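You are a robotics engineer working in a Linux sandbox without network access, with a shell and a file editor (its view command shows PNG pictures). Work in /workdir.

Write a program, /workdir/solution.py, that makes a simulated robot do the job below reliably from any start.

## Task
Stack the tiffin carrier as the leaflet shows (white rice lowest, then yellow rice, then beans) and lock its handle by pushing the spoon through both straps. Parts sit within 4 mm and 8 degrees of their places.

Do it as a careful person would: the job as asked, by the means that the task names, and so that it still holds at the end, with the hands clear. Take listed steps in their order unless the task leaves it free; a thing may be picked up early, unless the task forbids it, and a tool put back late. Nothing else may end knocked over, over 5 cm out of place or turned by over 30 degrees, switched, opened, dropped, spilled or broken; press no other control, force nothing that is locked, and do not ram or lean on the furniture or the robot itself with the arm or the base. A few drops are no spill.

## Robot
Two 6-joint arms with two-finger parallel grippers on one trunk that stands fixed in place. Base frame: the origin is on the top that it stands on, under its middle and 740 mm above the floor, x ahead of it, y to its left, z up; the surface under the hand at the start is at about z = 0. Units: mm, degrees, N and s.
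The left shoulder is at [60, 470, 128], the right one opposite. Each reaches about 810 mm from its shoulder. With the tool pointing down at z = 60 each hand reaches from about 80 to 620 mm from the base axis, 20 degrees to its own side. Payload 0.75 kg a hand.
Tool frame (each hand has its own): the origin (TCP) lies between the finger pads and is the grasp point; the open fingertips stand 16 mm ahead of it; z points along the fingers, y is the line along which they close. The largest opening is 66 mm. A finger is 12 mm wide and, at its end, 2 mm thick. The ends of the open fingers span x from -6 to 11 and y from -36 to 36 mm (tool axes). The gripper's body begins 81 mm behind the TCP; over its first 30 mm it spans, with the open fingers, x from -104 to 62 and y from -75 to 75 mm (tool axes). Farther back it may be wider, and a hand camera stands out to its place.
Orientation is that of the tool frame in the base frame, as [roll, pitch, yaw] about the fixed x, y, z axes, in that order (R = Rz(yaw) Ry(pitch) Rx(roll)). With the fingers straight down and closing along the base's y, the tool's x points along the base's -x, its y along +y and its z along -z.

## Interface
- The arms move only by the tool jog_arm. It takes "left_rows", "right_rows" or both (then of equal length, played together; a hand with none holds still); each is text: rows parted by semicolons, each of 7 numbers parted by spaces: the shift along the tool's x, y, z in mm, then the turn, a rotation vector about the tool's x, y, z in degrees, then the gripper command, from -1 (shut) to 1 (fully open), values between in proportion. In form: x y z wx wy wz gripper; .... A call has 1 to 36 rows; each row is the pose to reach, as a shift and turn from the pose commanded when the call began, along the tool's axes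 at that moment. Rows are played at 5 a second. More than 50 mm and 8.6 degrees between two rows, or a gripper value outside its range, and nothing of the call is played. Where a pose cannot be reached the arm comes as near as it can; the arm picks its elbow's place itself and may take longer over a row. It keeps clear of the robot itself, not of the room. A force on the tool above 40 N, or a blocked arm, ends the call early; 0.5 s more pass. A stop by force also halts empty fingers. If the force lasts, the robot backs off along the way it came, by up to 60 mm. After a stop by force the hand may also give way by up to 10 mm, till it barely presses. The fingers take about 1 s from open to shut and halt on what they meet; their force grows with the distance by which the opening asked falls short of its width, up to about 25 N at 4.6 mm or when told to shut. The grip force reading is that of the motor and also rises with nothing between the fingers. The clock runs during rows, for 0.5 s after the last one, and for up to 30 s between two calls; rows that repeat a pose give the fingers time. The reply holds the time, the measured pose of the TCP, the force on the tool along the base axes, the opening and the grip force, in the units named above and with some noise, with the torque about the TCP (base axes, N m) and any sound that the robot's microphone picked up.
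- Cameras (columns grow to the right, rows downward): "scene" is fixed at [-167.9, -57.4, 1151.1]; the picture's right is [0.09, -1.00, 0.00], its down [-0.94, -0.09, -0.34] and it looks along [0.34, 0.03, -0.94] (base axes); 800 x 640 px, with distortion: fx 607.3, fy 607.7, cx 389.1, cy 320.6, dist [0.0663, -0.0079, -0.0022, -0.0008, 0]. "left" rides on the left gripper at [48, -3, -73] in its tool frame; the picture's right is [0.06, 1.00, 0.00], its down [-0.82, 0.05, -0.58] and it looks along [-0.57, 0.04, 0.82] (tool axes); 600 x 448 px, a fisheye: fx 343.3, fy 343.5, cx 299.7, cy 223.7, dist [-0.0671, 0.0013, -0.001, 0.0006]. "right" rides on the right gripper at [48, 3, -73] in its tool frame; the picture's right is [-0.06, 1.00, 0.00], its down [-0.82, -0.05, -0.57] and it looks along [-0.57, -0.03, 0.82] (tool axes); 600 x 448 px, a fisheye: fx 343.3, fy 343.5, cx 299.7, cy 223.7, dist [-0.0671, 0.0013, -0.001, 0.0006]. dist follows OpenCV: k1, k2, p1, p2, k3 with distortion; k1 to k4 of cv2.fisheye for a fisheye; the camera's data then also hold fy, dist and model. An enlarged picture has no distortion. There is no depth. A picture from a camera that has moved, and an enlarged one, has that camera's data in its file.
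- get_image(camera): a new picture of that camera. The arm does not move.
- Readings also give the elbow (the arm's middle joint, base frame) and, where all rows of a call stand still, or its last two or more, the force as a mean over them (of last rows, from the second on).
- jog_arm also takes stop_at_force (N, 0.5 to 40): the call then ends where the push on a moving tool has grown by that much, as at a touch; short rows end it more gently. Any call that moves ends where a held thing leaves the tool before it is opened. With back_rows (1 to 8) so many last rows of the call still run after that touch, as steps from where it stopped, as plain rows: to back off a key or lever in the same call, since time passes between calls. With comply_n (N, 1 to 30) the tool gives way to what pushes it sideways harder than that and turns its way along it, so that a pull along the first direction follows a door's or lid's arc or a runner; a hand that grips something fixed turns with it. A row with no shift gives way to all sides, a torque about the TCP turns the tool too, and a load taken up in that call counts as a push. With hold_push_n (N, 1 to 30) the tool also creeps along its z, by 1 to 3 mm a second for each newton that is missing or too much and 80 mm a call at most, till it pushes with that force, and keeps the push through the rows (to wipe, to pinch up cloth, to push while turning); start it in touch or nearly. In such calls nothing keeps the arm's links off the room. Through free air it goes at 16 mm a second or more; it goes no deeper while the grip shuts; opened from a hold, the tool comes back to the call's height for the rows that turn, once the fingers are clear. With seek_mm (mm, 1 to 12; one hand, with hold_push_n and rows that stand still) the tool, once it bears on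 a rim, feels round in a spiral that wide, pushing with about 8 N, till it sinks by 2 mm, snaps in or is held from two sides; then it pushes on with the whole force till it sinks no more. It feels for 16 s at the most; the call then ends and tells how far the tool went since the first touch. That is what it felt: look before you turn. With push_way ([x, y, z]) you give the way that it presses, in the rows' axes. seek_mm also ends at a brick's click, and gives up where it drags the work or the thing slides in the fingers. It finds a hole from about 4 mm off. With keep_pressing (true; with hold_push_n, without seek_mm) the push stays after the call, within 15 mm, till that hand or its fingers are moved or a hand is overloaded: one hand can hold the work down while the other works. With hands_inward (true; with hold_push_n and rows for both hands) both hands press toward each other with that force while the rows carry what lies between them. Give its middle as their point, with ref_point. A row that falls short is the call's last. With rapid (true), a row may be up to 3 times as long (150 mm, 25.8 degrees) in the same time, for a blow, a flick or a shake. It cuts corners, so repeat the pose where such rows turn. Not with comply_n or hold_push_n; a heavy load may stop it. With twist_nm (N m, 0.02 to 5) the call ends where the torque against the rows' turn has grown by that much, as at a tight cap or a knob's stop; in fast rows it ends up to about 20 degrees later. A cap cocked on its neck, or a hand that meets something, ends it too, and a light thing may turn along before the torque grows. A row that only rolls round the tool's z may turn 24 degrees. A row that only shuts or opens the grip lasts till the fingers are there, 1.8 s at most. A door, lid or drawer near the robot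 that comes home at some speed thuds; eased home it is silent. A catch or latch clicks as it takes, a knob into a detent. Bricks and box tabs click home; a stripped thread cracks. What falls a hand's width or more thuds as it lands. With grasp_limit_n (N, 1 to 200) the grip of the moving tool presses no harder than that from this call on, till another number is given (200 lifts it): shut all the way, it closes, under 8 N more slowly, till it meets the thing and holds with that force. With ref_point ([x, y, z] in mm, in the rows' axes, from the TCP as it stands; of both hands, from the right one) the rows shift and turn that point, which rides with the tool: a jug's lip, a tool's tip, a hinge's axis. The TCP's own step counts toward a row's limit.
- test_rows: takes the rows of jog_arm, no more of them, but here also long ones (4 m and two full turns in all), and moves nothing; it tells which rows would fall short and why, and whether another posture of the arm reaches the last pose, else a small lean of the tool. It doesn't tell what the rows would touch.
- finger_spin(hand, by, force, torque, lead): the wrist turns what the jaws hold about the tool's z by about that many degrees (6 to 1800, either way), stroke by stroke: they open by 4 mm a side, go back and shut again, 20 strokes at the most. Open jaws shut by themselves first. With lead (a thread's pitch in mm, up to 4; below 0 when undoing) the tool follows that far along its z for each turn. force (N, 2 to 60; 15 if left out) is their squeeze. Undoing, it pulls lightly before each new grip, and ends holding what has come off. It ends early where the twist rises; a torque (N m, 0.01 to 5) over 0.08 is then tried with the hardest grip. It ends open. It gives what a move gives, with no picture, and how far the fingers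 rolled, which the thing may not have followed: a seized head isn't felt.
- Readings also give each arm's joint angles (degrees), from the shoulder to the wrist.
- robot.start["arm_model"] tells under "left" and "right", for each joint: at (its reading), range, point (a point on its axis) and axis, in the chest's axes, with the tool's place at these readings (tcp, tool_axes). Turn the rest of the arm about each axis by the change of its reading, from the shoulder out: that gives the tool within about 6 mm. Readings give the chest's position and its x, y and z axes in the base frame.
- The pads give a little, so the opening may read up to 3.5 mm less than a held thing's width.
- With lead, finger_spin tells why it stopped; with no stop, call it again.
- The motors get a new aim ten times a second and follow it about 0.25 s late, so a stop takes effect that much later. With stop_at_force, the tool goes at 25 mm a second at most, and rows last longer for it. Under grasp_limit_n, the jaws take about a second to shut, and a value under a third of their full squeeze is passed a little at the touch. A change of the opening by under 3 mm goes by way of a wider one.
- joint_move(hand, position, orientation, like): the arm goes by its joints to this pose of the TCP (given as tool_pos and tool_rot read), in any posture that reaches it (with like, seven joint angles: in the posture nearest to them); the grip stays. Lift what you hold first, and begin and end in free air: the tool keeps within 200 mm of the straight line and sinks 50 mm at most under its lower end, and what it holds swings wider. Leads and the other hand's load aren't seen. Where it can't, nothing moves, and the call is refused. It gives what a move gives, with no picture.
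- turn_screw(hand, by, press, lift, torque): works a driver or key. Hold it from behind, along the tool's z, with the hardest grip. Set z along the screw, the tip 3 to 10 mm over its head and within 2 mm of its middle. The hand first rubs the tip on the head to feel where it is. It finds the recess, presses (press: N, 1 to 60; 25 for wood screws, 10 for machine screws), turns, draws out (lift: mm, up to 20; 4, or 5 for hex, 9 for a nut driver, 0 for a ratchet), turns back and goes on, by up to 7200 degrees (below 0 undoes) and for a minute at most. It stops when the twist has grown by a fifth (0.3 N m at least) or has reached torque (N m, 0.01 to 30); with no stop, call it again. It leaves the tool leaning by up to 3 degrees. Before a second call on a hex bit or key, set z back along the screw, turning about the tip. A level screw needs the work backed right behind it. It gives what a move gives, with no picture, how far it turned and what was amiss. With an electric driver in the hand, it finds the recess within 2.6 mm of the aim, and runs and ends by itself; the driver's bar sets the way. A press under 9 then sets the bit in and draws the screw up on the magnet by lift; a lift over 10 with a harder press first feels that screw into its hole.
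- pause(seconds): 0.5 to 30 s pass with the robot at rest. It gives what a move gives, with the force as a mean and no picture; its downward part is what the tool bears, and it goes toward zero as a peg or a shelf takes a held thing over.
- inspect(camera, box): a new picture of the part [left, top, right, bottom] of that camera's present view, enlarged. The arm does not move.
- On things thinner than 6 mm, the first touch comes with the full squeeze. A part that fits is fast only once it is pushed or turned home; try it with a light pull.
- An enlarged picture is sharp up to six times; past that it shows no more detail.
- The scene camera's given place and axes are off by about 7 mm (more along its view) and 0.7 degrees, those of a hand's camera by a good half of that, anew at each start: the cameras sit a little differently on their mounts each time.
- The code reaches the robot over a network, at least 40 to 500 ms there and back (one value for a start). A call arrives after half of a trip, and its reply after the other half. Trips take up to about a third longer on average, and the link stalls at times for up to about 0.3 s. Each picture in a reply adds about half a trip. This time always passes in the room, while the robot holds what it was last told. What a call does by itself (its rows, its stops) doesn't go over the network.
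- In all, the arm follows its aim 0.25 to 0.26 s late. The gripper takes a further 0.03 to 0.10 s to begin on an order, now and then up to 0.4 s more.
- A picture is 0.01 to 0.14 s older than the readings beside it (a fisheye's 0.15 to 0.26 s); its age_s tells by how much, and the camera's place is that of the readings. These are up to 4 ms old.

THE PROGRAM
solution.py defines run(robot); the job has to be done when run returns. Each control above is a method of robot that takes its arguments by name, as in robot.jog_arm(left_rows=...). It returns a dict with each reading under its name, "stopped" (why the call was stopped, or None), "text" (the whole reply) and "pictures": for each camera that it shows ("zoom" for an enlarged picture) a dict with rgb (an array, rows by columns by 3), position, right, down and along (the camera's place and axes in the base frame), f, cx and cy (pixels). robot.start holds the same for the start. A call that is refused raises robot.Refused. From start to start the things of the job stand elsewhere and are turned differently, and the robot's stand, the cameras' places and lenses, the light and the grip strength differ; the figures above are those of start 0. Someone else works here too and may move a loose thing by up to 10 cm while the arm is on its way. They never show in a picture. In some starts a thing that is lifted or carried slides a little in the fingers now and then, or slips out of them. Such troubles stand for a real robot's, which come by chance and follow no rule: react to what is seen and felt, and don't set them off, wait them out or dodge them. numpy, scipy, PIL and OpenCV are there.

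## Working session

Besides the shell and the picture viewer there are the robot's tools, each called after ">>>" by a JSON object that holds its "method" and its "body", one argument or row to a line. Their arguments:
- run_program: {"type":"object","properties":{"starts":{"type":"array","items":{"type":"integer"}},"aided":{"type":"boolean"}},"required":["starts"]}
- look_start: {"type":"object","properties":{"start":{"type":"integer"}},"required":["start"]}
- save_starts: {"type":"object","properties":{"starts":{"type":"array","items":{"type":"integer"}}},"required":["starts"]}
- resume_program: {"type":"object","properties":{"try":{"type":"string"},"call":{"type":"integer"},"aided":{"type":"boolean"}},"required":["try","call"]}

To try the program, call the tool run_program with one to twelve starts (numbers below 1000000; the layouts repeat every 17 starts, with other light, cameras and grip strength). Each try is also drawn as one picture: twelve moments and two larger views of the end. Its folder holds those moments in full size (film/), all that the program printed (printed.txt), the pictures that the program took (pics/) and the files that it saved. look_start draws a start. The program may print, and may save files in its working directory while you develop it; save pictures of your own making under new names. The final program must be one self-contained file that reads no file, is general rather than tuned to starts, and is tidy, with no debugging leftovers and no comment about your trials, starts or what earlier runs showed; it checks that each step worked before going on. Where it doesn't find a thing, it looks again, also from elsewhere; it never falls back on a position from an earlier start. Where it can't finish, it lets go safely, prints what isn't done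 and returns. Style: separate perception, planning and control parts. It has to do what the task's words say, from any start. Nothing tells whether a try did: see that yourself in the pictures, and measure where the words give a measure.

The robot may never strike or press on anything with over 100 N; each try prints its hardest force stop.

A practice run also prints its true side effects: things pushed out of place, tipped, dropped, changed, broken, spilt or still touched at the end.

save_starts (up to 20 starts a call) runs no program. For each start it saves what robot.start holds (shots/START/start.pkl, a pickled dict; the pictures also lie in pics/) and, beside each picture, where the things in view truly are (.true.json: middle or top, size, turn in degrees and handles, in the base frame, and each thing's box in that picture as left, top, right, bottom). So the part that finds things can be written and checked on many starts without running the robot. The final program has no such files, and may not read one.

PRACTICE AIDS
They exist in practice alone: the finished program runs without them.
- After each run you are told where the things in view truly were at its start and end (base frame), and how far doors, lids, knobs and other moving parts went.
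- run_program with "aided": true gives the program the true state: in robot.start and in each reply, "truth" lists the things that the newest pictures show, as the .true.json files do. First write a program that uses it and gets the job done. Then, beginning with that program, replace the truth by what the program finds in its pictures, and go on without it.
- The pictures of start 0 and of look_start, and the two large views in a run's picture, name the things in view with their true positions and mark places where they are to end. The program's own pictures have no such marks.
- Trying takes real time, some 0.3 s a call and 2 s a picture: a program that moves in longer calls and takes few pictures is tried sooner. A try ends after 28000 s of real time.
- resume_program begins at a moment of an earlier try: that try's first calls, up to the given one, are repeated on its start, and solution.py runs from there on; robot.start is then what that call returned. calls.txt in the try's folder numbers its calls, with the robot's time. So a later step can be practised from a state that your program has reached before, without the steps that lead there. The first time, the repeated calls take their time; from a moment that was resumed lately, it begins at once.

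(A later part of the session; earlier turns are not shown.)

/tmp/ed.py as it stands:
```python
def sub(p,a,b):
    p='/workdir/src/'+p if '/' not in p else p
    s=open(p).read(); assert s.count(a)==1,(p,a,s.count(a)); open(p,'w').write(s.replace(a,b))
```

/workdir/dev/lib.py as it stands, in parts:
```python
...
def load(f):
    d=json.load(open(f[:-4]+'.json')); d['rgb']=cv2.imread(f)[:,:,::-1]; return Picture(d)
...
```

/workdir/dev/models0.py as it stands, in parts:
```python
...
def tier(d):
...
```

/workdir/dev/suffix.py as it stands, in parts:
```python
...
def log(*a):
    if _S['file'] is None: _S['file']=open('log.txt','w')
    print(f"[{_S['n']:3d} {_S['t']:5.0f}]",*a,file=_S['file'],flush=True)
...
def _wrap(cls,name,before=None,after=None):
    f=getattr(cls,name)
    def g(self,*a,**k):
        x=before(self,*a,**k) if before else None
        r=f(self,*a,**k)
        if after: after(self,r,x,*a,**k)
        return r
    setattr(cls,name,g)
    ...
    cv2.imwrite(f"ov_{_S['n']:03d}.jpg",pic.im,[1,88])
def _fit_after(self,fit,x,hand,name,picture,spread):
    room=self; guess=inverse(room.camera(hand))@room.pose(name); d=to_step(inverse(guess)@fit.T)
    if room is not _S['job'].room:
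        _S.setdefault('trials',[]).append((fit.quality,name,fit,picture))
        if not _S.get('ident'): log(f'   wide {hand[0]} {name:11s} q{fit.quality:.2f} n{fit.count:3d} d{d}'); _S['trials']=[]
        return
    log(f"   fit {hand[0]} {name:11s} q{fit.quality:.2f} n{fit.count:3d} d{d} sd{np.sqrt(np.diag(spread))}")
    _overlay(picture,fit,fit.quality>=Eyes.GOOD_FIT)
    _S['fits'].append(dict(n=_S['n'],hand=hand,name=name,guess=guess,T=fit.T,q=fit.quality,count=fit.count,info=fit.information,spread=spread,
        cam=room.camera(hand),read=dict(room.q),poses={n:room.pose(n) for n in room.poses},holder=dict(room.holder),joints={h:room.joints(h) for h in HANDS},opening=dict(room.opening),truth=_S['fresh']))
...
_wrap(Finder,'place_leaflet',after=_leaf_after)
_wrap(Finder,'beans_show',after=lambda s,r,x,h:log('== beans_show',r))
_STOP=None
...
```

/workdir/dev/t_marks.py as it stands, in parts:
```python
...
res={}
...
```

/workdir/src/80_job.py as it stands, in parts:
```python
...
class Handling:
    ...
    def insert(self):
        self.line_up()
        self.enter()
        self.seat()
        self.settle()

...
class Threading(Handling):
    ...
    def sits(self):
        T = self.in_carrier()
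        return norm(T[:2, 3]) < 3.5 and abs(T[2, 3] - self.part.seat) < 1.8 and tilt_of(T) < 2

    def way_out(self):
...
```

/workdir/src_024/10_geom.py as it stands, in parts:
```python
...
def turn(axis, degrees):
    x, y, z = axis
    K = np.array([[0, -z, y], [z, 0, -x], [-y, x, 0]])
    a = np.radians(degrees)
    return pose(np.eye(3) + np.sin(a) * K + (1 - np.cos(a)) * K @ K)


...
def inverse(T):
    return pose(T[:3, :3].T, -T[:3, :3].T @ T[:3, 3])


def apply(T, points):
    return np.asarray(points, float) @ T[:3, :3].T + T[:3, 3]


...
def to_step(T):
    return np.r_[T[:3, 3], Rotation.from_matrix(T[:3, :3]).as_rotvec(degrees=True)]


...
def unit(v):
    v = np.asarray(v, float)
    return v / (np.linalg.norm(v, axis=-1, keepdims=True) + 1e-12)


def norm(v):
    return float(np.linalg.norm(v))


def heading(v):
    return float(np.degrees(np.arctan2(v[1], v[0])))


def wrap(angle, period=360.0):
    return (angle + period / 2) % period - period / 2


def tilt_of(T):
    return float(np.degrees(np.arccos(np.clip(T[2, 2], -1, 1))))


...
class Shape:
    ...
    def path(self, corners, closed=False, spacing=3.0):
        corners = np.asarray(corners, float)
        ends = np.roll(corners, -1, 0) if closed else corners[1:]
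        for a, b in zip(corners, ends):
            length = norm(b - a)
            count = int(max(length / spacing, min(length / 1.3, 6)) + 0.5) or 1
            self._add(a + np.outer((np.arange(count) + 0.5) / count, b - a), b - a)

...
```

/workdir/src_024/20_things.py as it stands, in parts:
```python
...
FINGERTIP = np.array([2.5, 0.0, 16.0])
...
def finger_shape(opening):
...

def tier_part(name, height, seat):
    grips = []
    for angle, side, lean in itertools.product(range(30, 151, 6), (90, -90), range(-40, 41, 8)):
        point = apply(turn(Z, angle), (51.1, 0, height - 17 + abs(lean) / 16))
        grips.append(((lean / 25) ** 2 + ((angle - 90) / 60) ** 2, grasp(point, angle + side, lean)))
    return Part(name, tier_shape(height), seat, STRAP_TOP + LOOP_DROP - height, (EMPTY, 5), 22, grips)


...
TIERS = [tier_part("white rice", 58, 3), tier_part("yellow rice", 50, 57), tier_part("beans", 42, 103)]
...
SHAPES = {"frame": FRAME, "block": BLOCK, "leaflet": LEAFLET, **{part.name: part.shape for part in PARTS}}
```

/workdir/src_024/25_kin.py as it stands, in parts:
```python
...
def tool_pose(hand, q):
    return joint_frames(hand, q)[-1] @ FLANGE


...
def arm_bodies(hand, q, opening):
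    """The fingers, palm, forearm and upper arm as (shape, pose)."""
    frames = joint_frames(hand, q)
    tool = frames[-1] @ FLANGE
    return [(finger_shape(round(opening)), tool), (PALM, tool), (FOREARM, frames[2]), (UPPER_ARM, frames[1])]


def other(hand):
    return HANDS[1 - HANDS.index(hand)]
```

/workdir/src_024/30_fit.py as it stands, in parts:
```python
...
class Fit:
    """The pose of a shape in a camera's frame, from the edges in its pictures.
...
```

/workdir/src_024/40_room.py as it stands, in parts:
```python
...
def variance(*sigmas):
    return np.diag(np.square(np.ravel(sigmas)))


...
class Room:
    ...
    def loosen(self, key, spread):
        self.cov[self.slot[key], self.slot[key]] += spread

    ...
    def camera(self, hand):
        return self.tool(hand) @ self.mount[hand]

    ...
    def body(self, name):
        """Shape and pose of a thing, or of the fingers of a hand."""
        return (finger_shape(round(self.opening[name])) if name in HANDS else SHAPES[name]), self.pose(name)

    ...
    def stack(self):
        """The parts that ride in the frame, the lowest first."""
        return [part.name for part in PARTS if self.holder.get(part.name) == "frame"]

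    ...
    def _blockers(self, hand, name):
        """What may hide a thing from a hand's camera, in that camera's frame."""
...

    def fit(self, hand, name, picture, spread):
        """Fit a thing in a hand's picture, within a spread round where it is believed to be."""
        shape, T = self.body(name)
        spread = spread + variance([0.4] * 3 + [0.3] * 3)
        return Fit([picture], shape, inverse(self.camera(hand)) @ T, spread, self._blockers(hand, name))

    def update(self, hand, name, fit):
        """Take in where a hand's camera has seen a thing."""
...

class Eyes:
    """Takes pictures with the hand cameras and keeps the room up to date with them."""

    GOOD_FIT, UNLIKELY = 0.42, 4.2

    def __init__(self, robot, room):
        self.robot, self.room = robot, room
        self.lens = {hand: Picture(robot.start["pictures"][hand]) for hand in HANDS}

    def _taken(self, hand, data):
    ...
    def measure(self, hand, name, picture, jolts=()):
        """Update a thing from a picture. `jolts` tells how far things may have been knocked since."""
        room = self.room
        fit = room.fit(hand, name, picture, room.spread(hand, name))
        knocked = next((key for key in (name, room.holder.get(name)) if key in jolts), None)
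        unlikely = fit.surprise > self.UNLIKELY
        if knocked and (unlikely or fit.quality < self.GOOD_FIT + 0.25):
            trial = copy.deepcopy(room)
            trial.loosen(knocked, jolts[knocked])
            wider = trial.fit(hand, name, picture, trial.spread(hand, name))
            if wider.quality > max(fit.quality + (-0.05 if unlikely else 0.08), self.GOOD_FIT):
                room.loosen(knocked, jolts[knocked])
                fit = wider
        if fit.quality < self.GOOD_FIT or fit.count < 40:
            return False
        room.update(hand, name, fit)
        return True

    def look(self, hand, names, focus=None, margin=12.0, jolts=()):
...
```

```bash
cd /workdir; cat > /tmp/e4.py <<'E'
import sys; sys.path.insert(0,'/tmp')
from ed import sub
sub('20_things.py','''def tier_part(name, height, seat):
    grips = []
    for angle, side, lean in itertools.product(range(30, 151, 6), (90, -90), range(-40, 41, 8)):
        point = apply(turn(Z, angle), (51.1, 0, height - 17 + abs(lean) / 16))
''','''def tier_part(name, height, seat):
    """The pads lie along the wall at the middle of their touch, which leaning fingertips are ahead of."""
    grips = []
    for angle, side, lean in itertools.product(range(30, 151, 6), (90, -90), range(-40, 41, 8)):
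        point = apply(turn(Z, angle), (51.1, np.sign(side) * (0.15 * lean - 0.7), height - 17 + abs(lean) / 16))
''')
sub('40_room.py','''    def fit(self, hand, name, picture, spread):
        """Fit a thing in a hand's picture, within a spread round where it is believed to be."""
        shape, T = self.body(name)
        spread = spread + variance([0.4] * 3 + [0.3] * 3)
        return Fit([picture], shape, inverse(self.camera(hand)) @ T, spread, self._blockers(hand, name))
''','''    def fit(self, hand, name, picture, spread, guess=None):
        """Fit a thing in a hand's picture, within a spread round a guess or round where it is believed to be."""
        shape, T = self.body(name)
        guess = inverse(self.camera(hand)) @ T if guess is None else guess
        return Fit([picture], shape, guess, spread + variance([0.4] * 3 + [0.3] * 3), self._blockers(hand, name))
''')
sub('40_room.py','''class Eyes:
''','''def loop_evidence(fit):
    """How many more of the edge points beyond a tier's wall are matched than would be at a wrong turn."""
    return (fit.support - 0.3)[np.hypot(*fit.points[:, :2].T) > 53].sum() if fit.count else 0


class Eyes:
''')
sub('40_room.py','''        if fit.quality < self.GOOD_FIT or fit.count < 40:
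            return False
        room.update(hand, name, fit)
        return True
''','''        if any(name == tier.name for tier in TIERS) and name not in room.stack() and loop_evidence(fit) < 0:
            fit = self._find_loops(hand, name, picture, fit)
        if fit.quality < self.GOOD_FIT or fit.count < 40:
            return False
        room.update(hand, name, fit)
        return True

    def _find_loops(self, hand, name, picture, fit):
        """Only the loops tell how a tier is turned: look for them all round, and return the better fit."""
        turned = max((self.room.fit(hand, name, picture, variance(0.7, 0.7, 0.7, 0.5, 0.5, 6), fit.T @ turn(Z, a))
                      for a in range(-84, 91, 12)), key=loop_evidence)
        if loop_evidence(turned) < 5 or turned.quality < self.GOOD_FIT:
            return fit
        self.room.loosen(name, variance(1, 1, 1, 0.5, 0.5, 45))
        return turned
''')
sub('80_job.py','''        return norm(T[:2, 3]) < 3.5 and abs(T[2, 3] - self.part.seat) < 1.8 and tilt_of(T) < 2
''','''        return (norm(T[:2, 3]) < 3.5 and abs(T[2, 3] - self.part.seat) < 1.8 and tilt_of(T) < 2
                and abs(wrap(heading(T[:3, 0]), 360 / len(self.part.turns))) < 8)
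''')
sub('/workdir/dev/suffix.py','def _fit_after(self,fit,x,hand,name,picture,spread):\n','def _fit_after(self,fit,x,hand,name,picture,spread,rival=None):\n    if rival is not None: return\n')
sub('/workdir/dev/suffix.py',"_wrap(Finder,'beans_show'","_wrap(Eyes,'_find_loops',after=lambda s,r,x,h,n,p,f:log('== loops',h,n,f'{loop_evidence(f):.0f} -> {loop_evidence(r):.0f} q{f.quality:.2f} -> {r.quality:.2f}',to_step(inverse(f.T)@r.T)))\n_wrap(Finder,'beans_show'")
E
python3 /tmp/e4.py; cd dev; cat > /tmp/tl2.py <<'E'
import sys,time; sys.path.insert(0,'/workdir/dev')
from lib import *
if sys.argv[1]=='a':
    for c,g in TIERS[0].grips[:22:5]:
        fw=unit(g[:3,0]*[1,1,0]); print(round(np.degrees(np.arctan2(g[:3,2]@fw,-g[2,2]))),(apply(g,FINGERTIP)@fw).round(1))
R=pickle.load(open('/tmp/l1.pkl','rb'))+pickle.load(open('/tmp/l2.pkl','rb'))
rng=np.random.default_rng(0)
low=[r for r in R if r[3]!='stack' and r[5]>0 and r[6]<0.3]; hi=[r for r in R if r[3]!='stack' and r[6]>0.5]
sel=low[::2] if sys.argv[1]=='a' else [hi[i] for i in rng.choice(len(hi),130,replace=False)]
cache={}; res=[]
for r in sel:
    d='/workdir/runs/'+r[0]
    if d not in cache:
        ns=[int(l.split()[0]) for l in open(d+'/calls.txt') if 'inspect' in l]
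        cache[d]=(pickle.load(open(d+'/log.pkl','rb'))[0],dict(zip(ns,sorted(glob.glob(d+'/pics/*_zoom.png')))))
    fits,m=cache[d]; f=next(f for f in fits if f['n']==r[1] and f['name']==r[2]); pic=load(m[f['n']])
    back=inverse(f['cam']); h=f['hand']; name=f['name']
    bl=[(SHAPES[n],back@T,0.6) for n,T in f['poses'].items() if n not in(name,'leaflet','block')]
    bl+=[(s,back@T,3.0) for s,T in arm_bodies(other(h),f['joints'][other(h)],f['opening'][other(h)])]
    bl.append((finger_shape(round(f['opening'][h])),back@tool_pose(h,f['joints'][h]),1.5))
    sp=variance(0.7,0.7,0.7,0.5,0.5,6)+variance([0.4]*3+[0.3]*3)
    G=[Fit([pic],SHAPES[name],f['T']@turn(Z,a),sp,bl) for a in range(-84,91,12)]
    ang=lambda g:wrap(to_step(inverse(f['T'])@g.T)[5],180)
    if sys.argv[1]=='a':
        g=max(G,key=loop_evidence); print(r[0][4:],r[1],r[2][:3],r[3][0],f'{r[6]:.2f} ev{loop_evidence(g):.0f} a{ang(g):.0f} q{f["q"]:.2f}>{g.quality:.2f}',end=' | ')
    else: res.append((max(loop_evidence(g) for g in G if abs(ang(g))>4),max(loop_evidence(g) for g in G)))
if res: res=np.array(res); print('\nfalse',np.sort(res[:,0])[-8:],'true',np.sort(res[:,1])[:8])
E
python3 /tmp/tl2.py a > /tmp/a.txt & python3 /tmp/tl2.py b; wait; cat /tmp/a.txt
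```

```text
false [-0.11 -0.04  0.    0.49  0.95  1.02  1.28 16.76] true [ 5.23  6.7   7.31  7.69  7.87  9.    9.29 10.2 ]
40 6.7
0 0.7
-40 -5.3
8 1.9
-32 -4.1
start115 152 yel o 0.12 ev15 a11 q0.55>0.71 | start115 160 yel o 0.17 ev17 a7 q0.58>0.70 | start115 163 yel o 0.18 ev17 a7 q0.59>0.70 | start115 167 yel w 0.24 ev28 a6 q0.58>0.70 | start115 206 bea o 0.22 ev18 a7 q0.60>0.71 | start115 214 bea o 0.19 ev20 a6 q0.57>0.69 | start115 217 bea o 0.19 ev20 a6 q0.58>0.68 | start115 221 bea w 0.24 ev28 a6 q0.58>0.71 | start115 224 bea w 0.23 ev31 a6 q0.58>0.71 | start132 118 whi o 0.21 ev11 a6 q0.64>0.68 | start132 123 whi o 0.19 ev10 a6 q0.61>0.66 | start132 199 yel o 0.05 ev2 a12 q0.52>0.64 | start132 222 yel o 0.27 ev11 a8 q0.62>0.67 | start132 230 yel o 0.14 ev14 a9 q0.53>0.60 | start132 233 yel o 0.14 ev15 a9 q0.53>0.60 | start132 237 yel w 0.22 ev20 a9 q0.58>0.69 | start132 240 yel w 0.21 ev24 a9 q0.60>0.72 | start132 243 yel o 0.17 ev14 a9 q0.52>0.64 | start132 246 yel o 0.12 ev15 a9 q0.52>0.60 | start132 250 yel w 0.20 ev20 a9 q0.59>0.70 | start132 253 yel w 0.20 ev23 a9 q0.58>0.70 | start132 256 yel w 0.21 ev22 a9 q0.59>0.69 | start132 259 yel o 0.16 ev14 a9 q0.50>0.65 | start132 262 yel o 0.13 ev16 a9 q0.53>0.61 | start132 265 yel o 0.14 ev15 a9 q0.54>0.63 | start132 268 yel o 0.12 ev15 a9 q0.52>0.60 | start132 272 yel w 0.19 ev19 a9 q0.57>0.70 | start132 275 yel w 0.21 ev23 a9 q0.57>0.69 | start132 278 yel w 0.19 ev19 a9 q0.58>0.70 | start132 291 yel n 0.15 ev27 a11 q0.60>0.75 | start132 304 yel o 0.28 ev11 a6 q0.58>0.63 | start132 309 yel o 0.22 ev10 a6 q0.57>0.62 | start132 317 yel o 0.18 ev8 a4 q0.59>0.66 | start132 359 bea o 0.25 ev11 a8 q0.69>0.76 | start132 364 bea o 0.25 ev11 a8 q0.60>0.65 | start132 367 bea o 0.23 ev11 a8 q0.61>0.65 | start132 371 bea w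 0.21 ev24 a8 q0.60>0.73 | start132 374 bea w 0.22 ev22 a8 q0.60>0.71 | start132 378 bea w 0.19 ev23 a8 q0.53>0.71 | start132 381 bea w 0.23 ev24 a7 q0.60>0.71 | start132 384 bea w 0.21 ev23 a7 q0.56>0.71 | start132 387 bea w 0.21 ev26 a7 q0.59>0.71 | start132 390 bea w 0.22 ev24 a7 q0.58>0.70 | start132 393 bea o 0.18 ev10 a7 q0.61>0.68 | start132 396 bea o 0.20 ev10 a7 q0.58>0.66 | start132 401 bea o 0.25 ev8 a6 q0.63>0.68 | start132 421 bea o 0.27 ev3 a-0 q0.47>0.59 | start204 209 yel o 0.23 ev16 a-5 q0.62>0.69 | start204 212 yel o 0.24 ev13 a-4 q0.63>0.69 | start205 72 whi o 0.20 ev26 a6 q0.53>0.68 | start214 229 bea n 0.01 ev26 a-37 q0.66>0.88 | start214 233 bea n 0.01 ev28 a-37 q0.63>0.84 | start214 238 bea o 0.01 ev27 a-39 q0.54>0.76 | start214 243 bea o 0.02 ev31 a-39 q0.54>0.77 | start214 247 bea w 0.02 ev26 a-39 q0.56>0.71 | start214 250 bea w 0.04 ev25 a-39 q0.59>0.73 | start214 253 bea o 0.02 ev23 a-39 q0.57>0.78 | start214 256 bea o 0.02 ev21 a-40 q0.60>0.77 | start214 259 bea o 0.01 ev23 a-40 q0.61>0.76 | start214 262 bea o 0.01 ev22 a-39 q0.51>0.69 | start214 266 bea n 0.05 ev20 a-40 q0.59>0.74 | start219 274 whi n 0.23 ev7 a1 q0.72>0.77 | start220 51 whi o 0.12 ev18 a-10 q0.47>0.63 | start220 59 whi o 0.13 ev11 a-10 q0.44>0.56 | start220 62 whi o 0.13 ev13 a-10 q0.44>0.57 | start220 105 whi o 0.19 ev10 a-6 q0.53>0.62 | start220 108 whi o 0.15 ev8 a-6 q0.52>0.58 | start220 116 whi o 0.16 ev8 a-6 q0.48>0.56 | start220 128 whi o 0.01 ev-1 a-16 q0.43>0.48 | start220 137 whi w 0.30 ev27 a-2 q0.62>0.71 | start220 147 whi o 0.21 ev2 a-3 q0.52>0.56 | start105 110 whi o 0.29 ev1 a-0 q0.57>0.58 | start105 128 yel o 0.11 ev6 a8 q0.56>0.66 | start105 133 yel o 0.10 ev9 a7 q0.49>0.61 | start105 136 yel o 0.10 ev9 a7 q0.49>0.60 | start105 140 yel w 0.14 ev31 a7 q0.56>0.71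 | start105 143 yel w 0.13 ev30 a7 q0.53>0.69 | start105 146 yel w 0.14 ev33 a7 q0.56>0.72 | start105 149 yel w 0.15 ev31 a7 q0.57>0.72 | 
```

```bash
cd /workdir; ls; cat build.sh; wc -l src/*.py; cat /tmp/tl2.py
```

```text
build.sh
dev
pics
runs
shots
solution.py
src
src_017
src_018
src_019
src_020
src_021
src_024
start0
#!/bin/sh
cd /workdir; cat src/*.py > solution.py; [ "$1" = final ] || cat dev/suffix.py >> solution.py; [ "$1" != faults ] || cat dev/faults.py >> solution.py; python3 -c "exec(open('solution.py').read())"; wc -l solution.py
    38 src/00_head.py
   192 src/10_geom.py
   218 src/20_things.py
    61 src/25_kin.py
   205 src/30_fit.py
   269 src/40_room.py
   218 src/50_find.py
   351 src/60_plan.py
   137 src/70_arm.py
    90 src/75_bench.py
   557 src/80_job.py
  2336 total
import sys,time; sys.path.insert(0,'/workdir/dev')
from lib import *
if sys.argv[1]=='a':
    for c,g in TIERS[0].grips[:22:5]:
        fw=unit(g[:3,0]*[1,1,0]); print(round(np.degrees(np.arctan2(g[:3,2]@fw,-g[2,2]))),(apply(g,FINGERTIP)@fw).round(1))
R=pickle.load(open('/tmp/l1.pkl','rb'))+pickle.load(open('/tmp/l2.pkl','rb'))
rng=np.random.default_rng(0)
low=[r for r in R if r[3]!='stack' and r[5]>0 and r[6]<0.3]; hi=[r for r in R if r[3]!='stack' and r[6]>0.5]
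sel=low[::2] if sys.argv[1]=='a' else [hi[i] for i in rng.choice(len(hi),130,replace=False)]
cache={}; res=[]
for r in sel:
    d='/workdir/runs/'+r[0]
    if d not in cache:
        ns=[int(l.split()[0]) for l in open(d+'/calls.txt') if 'inspect' in l]
        cache[d]=(pickle.load(open(d+'/log.pkl','rb'))[0],dict(zip(ns,sorted(glob.glob(d+'/pics/*_zoom.png')))))
    fits,m=cache[d]; f=next(f for f in fits if f['n']==r[1] and f['name']==r[2]); pic=load(m[f['n']])
    back=inverse(f['cam']); h=f['hand']; name=f['name']
    bl=[(SHAPES[n],back@T,0.6) for n,T in f['poses'].items() if n not in(name,'leaflet','block')]
    bl+=[(s,back@T,3.0) for s,T in arm_bodies(other(h),f['joints'][other(h)],f['opening'][other(h)])]
    bl.append((finger_shape(round(f['opening'][h])),back@tool_pose(h,f['joints'][h]),1.5))
    sp=variance(0.7,0.7,0.7,0.5,0.5,6)+variance([0.4]*3+[0.3]*3)
    G=[Fit([pic],SHAPES[name],f['T']@turn(Z,a),sp,bl) for a in range(-84,91,12)]
    ang=lambda g:wrap(to_step(inverse(f['T'])@g.T)[5],180)
    if sys.argv[1]=='a':
        g=max(G,key=loop_evidence); print(r[0][4:],r[1],r[2][:3],r[3][0],f'{r[6]:.2f} ev{loop_evidence(g):.0f} a{ang(g):.0f} q{f["q"]:.2f}>{g.quality:.2f}',end=' | ')
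    else: res.append((max(loop_evidence(g) for g in G if abs(ang(g))>4),max(loop_evidence(g) for g in G)))
if res: res=np.array(res); print('\nfalse',np.sort(res[:,0])[-8:],'true',np.sort(res[:,1])[:8])
```

```bash
cd /workdir; cat src/20_things.py
```

```text
# ----------------------------------------------------------------------------
# Geometry: the things and the robot
# ----------------------------------------------------------------------------

STRAP_TOP = 185.0
STRAP_IN, STRAP_OUT = 55.0, 57.5
HOLE_LOW, HOLE_HIGH = 168.0, 174.0
LOOP_DROP = 16.9      # underside of a tier's loops, below its rim
PLATE_END = 66.0
ROLLER_Z = 50.3
SPOON_TIP, SPOON_STEM, SPOON_BOWL = -99.5, 41.0, 79.0
BOWL_WIDTHS = (24, 31)
SPOON_HOME = 13.0     # the spoon's middle, from the carrier's axis toward its bowl
SPOON_WAIT = 79.0     # its tip, from that axis, before it goes in
SPOON_REST = 23.5     # how far it is from home when the fingers on its stem come to the carrier
FINGERTIP = np.array([2.5, 0.0, 16.0])
EMPTY = 0.7           # jaws that shut further than this hold nothing


def frame_shape():
    s = Shape()
    s.oval(57.7, 0)
    s.oval(57.7, 3)
    s.solid(np.r_[ring(57.7, 0), ring(57.7, 3)])
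    half = [(9, 3), (9, 177), (5, STRAP_TOP)]
    outline = half + [(-y, z) for y, z in half[::-1]]
    hole = [(5.6, HOLE_LOW), (5.6, HOLE_HIGH), (-5.6, HOLE_HIGH), (-5.6, HOLE_LOW)]
    for k in (1, -1):
        x = (k * STRAP_IN, k * STRAP_OUT)
        for cut in (outline, hole):
            s.cut([(x[0], y, z) for y, z in cut], (x[1] - x[0]) * X)
        s.block(x, (-9, 9), (0, HOLE_LOW))
        s.block(x, (5.6, 9), (HOLE_LOW - 1, 177))
        s.block(x, (-9, -5.6), (HOLE_LOW - 1, 177))
        s.solid(np.r_[box_corners(x, (-9, 9), (HOLE_HIGH, 177)), box_corners(x, (-5, 5), (STRAP_TOP,))])
    return s


def tier_shape(height):
    s = Shape()
    s.oval(52, height)
    s.oval(50.3, height)
    s.oval(51.9, 4)
    s.rod((0, 0, 4), (0, 0, height), 51.9)
    s.solid(np.r_[ring(49, 0), ring(49, 4)])
    z = (height - LOOP_DROP, height - 8.1)
    for k in (1, -1):
        for x, y in ((62, 12.7), (59.7, 10.4)):
            root = np.sqrt(52 ** 2 - y ** 2)
            for level in z:
                s.path([(k * root, y, level), (k * x, y, level), (k * x, -y, level), (k * root, -y, level)])
            for side in (y, -y):
                s.path([(k * x, side, z[0]), (k * x, side, z[1])])
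        s.block((k * 59.7, k * 62), (-12.7, 12.7), z)
        for m in (1, -1):
            s.block((k * 49, k * 62), (m * 10.4, m * 12.7), z)
    return s


def lid_shape():
    s = Shape()
    for radius, z in ((53, 4.4), (53, 6.3), (11.8, 15.1), (11.8, 24)):
        s.oval(radius, z)
    s.rod((0, 0, 15.1), (0, 0, 24), 11.8)
    s.solid(np.r_[ring(53, 4.4), ring(53, 6.3), ring(12, 12)])
    return s


def handle_shape():
    s = Shape()
    s.cut([(PLATE_END, 17, 0), (PLATE_END, -17, 0), (-PLATE_END, -17, 0), (-PLATE_END, 17, 0)], 3 * Z)
    s.block((-53.5, 53.5), (-17, 17), (0, 3))
    s.rod((-30, 0, ROLLER_Z), (30, 0, ROLLER_Z), 7.7)
    for k in (1, -1):
        s.cut([(k * 53.5, 10.2, 0), (k * 59, 10.2, 0), (k * 59, -10.2, 0), (k * 53.5, -10.2, 0)], 3 * Z)
        s.block((k * 59, k * PLATE_END), (-17, 17), (0, 3))
        for m in (1, -1):
            s.block((k * 50, k * PLATE_END), (m * 10.2, m * 17), (0, 3))
            s.rod((k * 44, m * 14, 3), (k * 44, m * 14, 30.2), 1.6)
            s.rod((k * 44, m * 14, 30.2), (k * 39.6, m * 1.8, ROLLER_Z), 1.6)
    return s


def spoon_shape():
    """Only the tip and the bowl tell how far along the spoon lies, so their edges weigh more."""
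    s = Shape()
    half = [(58, 4), (SPOON_TIP + 8.5, 4), (SPOON_TIP, 1.7)]
    top = np.array([(x, y, 0) for x, y in half + [(x, -y) for x, y in half[::-1]]], float)
    for face in (top, top - 2 * Z):
        s.path(face[:2])
        s.path(face[1:-1], spacing=0.7)
        s.path(face[-2:])
    s.solid(np.r_[top, top - 2 * Z])
    s.oval(20.7, 0, x=SPOON_BOWL, width=14.25, spacing=0.9)
    s.solid(np.r_[ring(1, 0, 16) * (20.5, 14, 1), ring(1, -6, 8) * (6, 4, 1)] + SPOON_BOWL * X)
    return s


def boxes(*spans):
    s = Shape()
    for span in spans:
        s.block(*span)
    return s


def leaflet_shape():
    s = Shape()
    s.solid(np.r_[box_corners((-210, 210), (-100, 100), (0,)), box_corners((-210, 210), (35, 100), (268,))])
    return s


def stand_shape():
    """The mast, and the bases of both arms with the room round them that the arms refuse to enter."""
    s = Shape()
    s.solid(np.r_[ring(54, 0, 12), ring(54, 95, 12)])
    s.block((-120, 35), (-45, 45), (95, 600))
    for y in (470, -470):
        s.solid(np.r_[ring(118, 0, 16), ring(118, 88, 16), ring(88, 118, 16), ring(52, 150, 16)] + (60, y, 0))
    return s


@functools.lru_cache(maxsize=None)
def finger_shape(opening):
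    s = Shape()
    for k in (1, -1):
        def at(*corners):
            return np.array([(x, k * (opening / 2 + 0.3 + y), z) for x, y, z in corners])

        s.path(at((-16.8, 4, -24), (-2.5, 0, 16), (7.6, 0, 16), (7.6, 1.5, 16), (13.9, 14.6, -14)), spacing=1.5)
        s.solid(at((-2.5, 0, 16), (7.6, 0, 16), (-2.5, 1.5, 16), (7.6, 1.5, 16),
                   (-16.8, 4, -24), (16, 4, -24), (-14, 18, -24), (16, 18, -24)))
        s.solid(at(*box_corners((-16.8, 16), (4, 18), (-24,)), *box_corners((-25, 28), (5, 26), (-38, -52)),
                   *box_corners((-19, 19), (5, 26), (-70,))))
    return s


FRAME = frame_shape()
BLOCK = boxes(((-55, 55), (-25, 25), (0, 12)), ((-51.5, -41.5), (-25, 25), (12, 24)),
              ((43.5, 53.5), (-25, 25), (12, 24)))
LEAFLET = leaflet_shape()
PALM = boxes(((-20, 22), (-76, 76), (-98, -67)), ((-32, 32), (-45, 45), (-112, -81)),
             ((-104, -30), (-23, 23), (-137, -95)), ((30, 63), (-16, 16), (-112, -70)),
             ((-34, 32), (-32, 32), (-225, -97)))
FOREARM = boxes(((0, 300), (-36, 36), (-36, 36)))
UPPER_ARM = boxes(((-30, 30), (-50, 50), (150, 260)), ((-30, 95), (-55, 55), (260, 335)))
STAND = stand_shape()


def grasp(point, yaw, lean=0.0, roll=0.0):
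    """Tool pose with the fingertips at `point`: camera toward `yaw`, fingers leaning that way."""
    return (shift(*point) @ turn(Z, yaw) @ turn(X, roll) @ turn(Y, -lean)
            @ pose(np.diag([-1.0, 1.0, -1.0])) @ shift(*-FINGERTIP))


class Part:
    """One loose part: its shape, its height in the stack and the ways to hold it.

    `grips` are (cost, tool pose in the part's frame), and hold as well after any
    of the `turns`. `widths` bounds what the jaws meet and `opening` how wide they
    come to it. At the height `entry` the part begins to thread over the straps.
    """

    def __init__(self, name, shape, seat, entry, widths, opening, grips, turns=(0, 180), rest=np.eye(4)):
        self.name, self.shape, self.seat, self.entry, self.rest = name, shape, seat, entry, rest
        self.widths, self.opening, self.grips, self.turns = widths, opening, grips, turns


def tier_part(name, height, seat):
    """The pads lie along the wall at the middle of their touch, which leaning fingertips are ahead of."""
    grips = []
    for angle, side, lean in itertools.product(range(30, 151, 6), (90, -90), range(-40, 41, 8)):
        point = apply(turn(Z, angle), (51.1, np.sign(side) * (0.15 * lean - 0.7), height - 17 + abs(lean) / 16))
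        grips.append(((lean / 25) ** 2 + ((angle - 90) / 60) ** 2, grasp(point, angle + side, lean)))
    return Part(name, tier_shape(height), seat, STRAP_TOP + LOOP_DROP - height, (EMPTY, 5), 22, grips)


def lid_part():
    grips = [((lean / 25) ** 2, grasp((0, 0, 16), 0, lean) @ shift(0, 0, 2.2)) for lean in range(0, 41, 8)]
    return Part("lid", lid_shape(), 140.6, STRAP_TOP - 4.4, (18.5, 26.5), 44, grips, turns=range(0, 360, 15))


def handle_tipped(angle):
    """The handle's pose when it is tipped over a long edge of its plate."""
    return turn(X, angle) @ shift(0, 17, -3 * (angle > 90))


def handle_part():
    """The grips from the side are for a handle that has toppled."""
    grips = [((lean / 25) ** 2 + (roll / 20) ** 2, grasp((0, 0, ROLLER_Z), 0, lean, roll) @ shift(0, 0, 14))
             for lean in range(-32, 33, 8) for roll in range(-40, 41, 8)]
    grips += [((lean / 25) ** 2 + ((roll - 89) / 12) ** 2, grasp((0, 0, ROLLER_Z), 0, lean, side * roll) @ shift(0, 0, 5))
              for lean in range(-30, 31, 15) for roll in (81, 89, 97) for side in (1, -1)]
    return Part("handle", handle_shape(), HOLE_LOW - 3, STRAP_TOP, (10.5, 18.5), 38, grips)


def spoon_part():
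    """On its block the spoon can be taken deeper than on the table, where the fingertips touch.

    The grips away from SPOON_STEM are for a spoon that lies where that place is hard to get at.
    """
    kinds = [(0, SPOON_STEM, 9, range(-28, 29, 4)), (3, SPOON_STEM, 6, range(-40, 41, 4)),
             (4, 5, 6, range(-32, 33, 16)), (5, -35, 6, range(-32, 33, 16)), (16, SPOON_BOWL, 7, range(-32, 33, 8))]
    grips = [(cost + ((lean - yaw / 22) / 30) ** 2 + (yaw == 0),
              grasp((x, 0, -1), yaw, lean) @ shift(0, 0, depth - abs(lean) / 25))
             for cost, x, depth, leans in kinds for yaw in (0, 180) for lean in leans]
    return Part("spoon", spoon_shape(), HOLE_LOW + 2, None, (5, 9.5), 44, grips, (0,), shift(0, 0, 4.8) @ turn(Y, -1.6))


def by_bowl(grip):
    return apply(grip, FINGERTIP)[0] > (SPOON_STEM + SPOON_BOWL) / 2


TIERS = [tier_part("white rice", 58, 3), tier_part("yellow rice", 50, 57), tier_part("beans", 42, 103)]
LID, HANDLE, SPOON = lid_part(), handle_part(), spoon_part()
PARTS = TIERS + [LID, HANDLE, SPOON]
SHAPES = {"frame": FRAME, "block": BLOCK, "leaflet": LEAFLET, **{part.name: part.shape for part in PARTS}}
```

```bash
cd /workdir; python3 - <<'E'
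import sys; sys.path.insert(0,'/tmp')
from ed import sub
sub('20_things.py','(0.15 * lean - 0.7)','(0.15 * lean + 0.7)')
E
./build.sh; cd dev; python3 - <<'E'
from lib import *
for c,g in TIERS[0].grips[:22:5]+TIERS[0].grips[11:22:5]:
    fw=unit(g[:3,0]*[1,1,0]); print(round(np.degrees(np.arctan2(g[:3,2]@fw,-g[2,2]))),(apply(g,FINGERTIP)@fw).round(1))
E
cat /tmp/tlean.py; cat t_plan.py
```

```text
2444 solution.py
40 5.3
0 -0.7
-40 -6.7
8 0.5
-32 -5.5
40 5.3
0 -0.7
-40 -6.7
import sys; sys.path.insert(0,'/workdir/dev')
from lib import *
import collections
rows=[]
for d in sorted(glob.glob('/workdir/runs/01[6-9]_*')+glob.glob('/workdir/runs/02*')):
    try: fits,_=pickle.load(open(d+'/log.pkl','rb'))
    except Exception: continue
    prev=None
    for f in fits:
        n=f['name']
        if n not in ('white rice','yellow rice','beans'): continue
        h=f['hand']
        if f['holder'].get(n)==h and prev is not None and prev['name']==n and prev['hand']==h and n not in prev['holder'] and f['q']>0.42:
            def rel(g): return inverse(tool_pose(h,g['joints'][h]))@g['cam']@g['T']
            A,B=rel(prev),rel(f)   # part in tool
            grip=inverse(A); tip=apply(grip,FINGERTIP); zt=grip[:3,2]
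            fw=unit(grip[:3,0]*[1,1,0])  # camera side, horizontal
            lean=np.degrees(np.arctan2(zt@fw,-zt[2]))
            top=dict(zip(('white rice','yellow rice','beans'),(58,50,42)))[n]
            g2=inverse(B); tip2=apply(g2,FINGERTIP); fw2=unit(g2[:3,0]*[1,1,0])
            rows.append((lean,tip@fw,tip2@fw2,top-tip[2],top-tip2[2],f['opening'][h],tilt_of(inverse(A)@B)))
        prev=f
R=np.array(rows); print(len(R))
for lo in range(-44,44,8):
    k=(R[:,0]>lo)&(R[:,0]<=lo+8)
    if k.any(): print(lo+4,k.sum(),'before',R[k,1].mean().round(1),'after',np.median(R[k,2]).round(1),'sd',R[k,2].std().round(1),'depth',np.median(R[k,3:5],0),'w',np.median(R[k,5]),'tilt',np.median(R[k,6]).round(1))
from truth import *
import time
def desc(c,t,part):
    a=joints(t.hand,t.source.pose@t.grip); b=joints(t.hand,t.target.way[0]@t.grip)
    return f"{t.hand[0]} c{c:.1f} t{180-tilt_of(t.grip):.0f} m{joint_margin(a):.0f}/{joint_margin(b):.0f}"+(str(apply(t.grip,FINGERTIP)[::2].round()) if part is SPOON else '')+(f' R{rc:.1f}' if (rc:=gp._route_cost(t)) else '')
for s in map(int,sys.argv[1:]):
    P=layout(s); out=[]; t0=time.time()
    for part in PARTS:
        ob=[(SHAPES[n],T) for n,T in P.items() if n!=part.name]+[(STAND,np.eye(4))]
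        gp=GripPlanner(part,ob)
        src,tg=table_sites(part,P[part.name]),carrier_sites(part,P['frame'])
        c,t=gp.direct(src,tg); txt=part.name[:3]+':'+(desc(c,t,part) if t else '-')
        if c>4.5:
            cr,r=gp.relay(src,tg)
            if cr<c-1.7:
                txt+=' RELAY '+desc(cr,r,part)+str(r.target.pose[:2,3].round())
                c,t=gp.direct(table_sites(part,r.target.pose),tg); txt+=' then '+desc(c,t,part)
        P[part.name]=(t.target.pose if t else P['frame']@shift(0,0,part.seat))
        out.append(txt)
    print(s,f'{time.time()-t0:.0f}s',' | '.join(out),flush=True)
```

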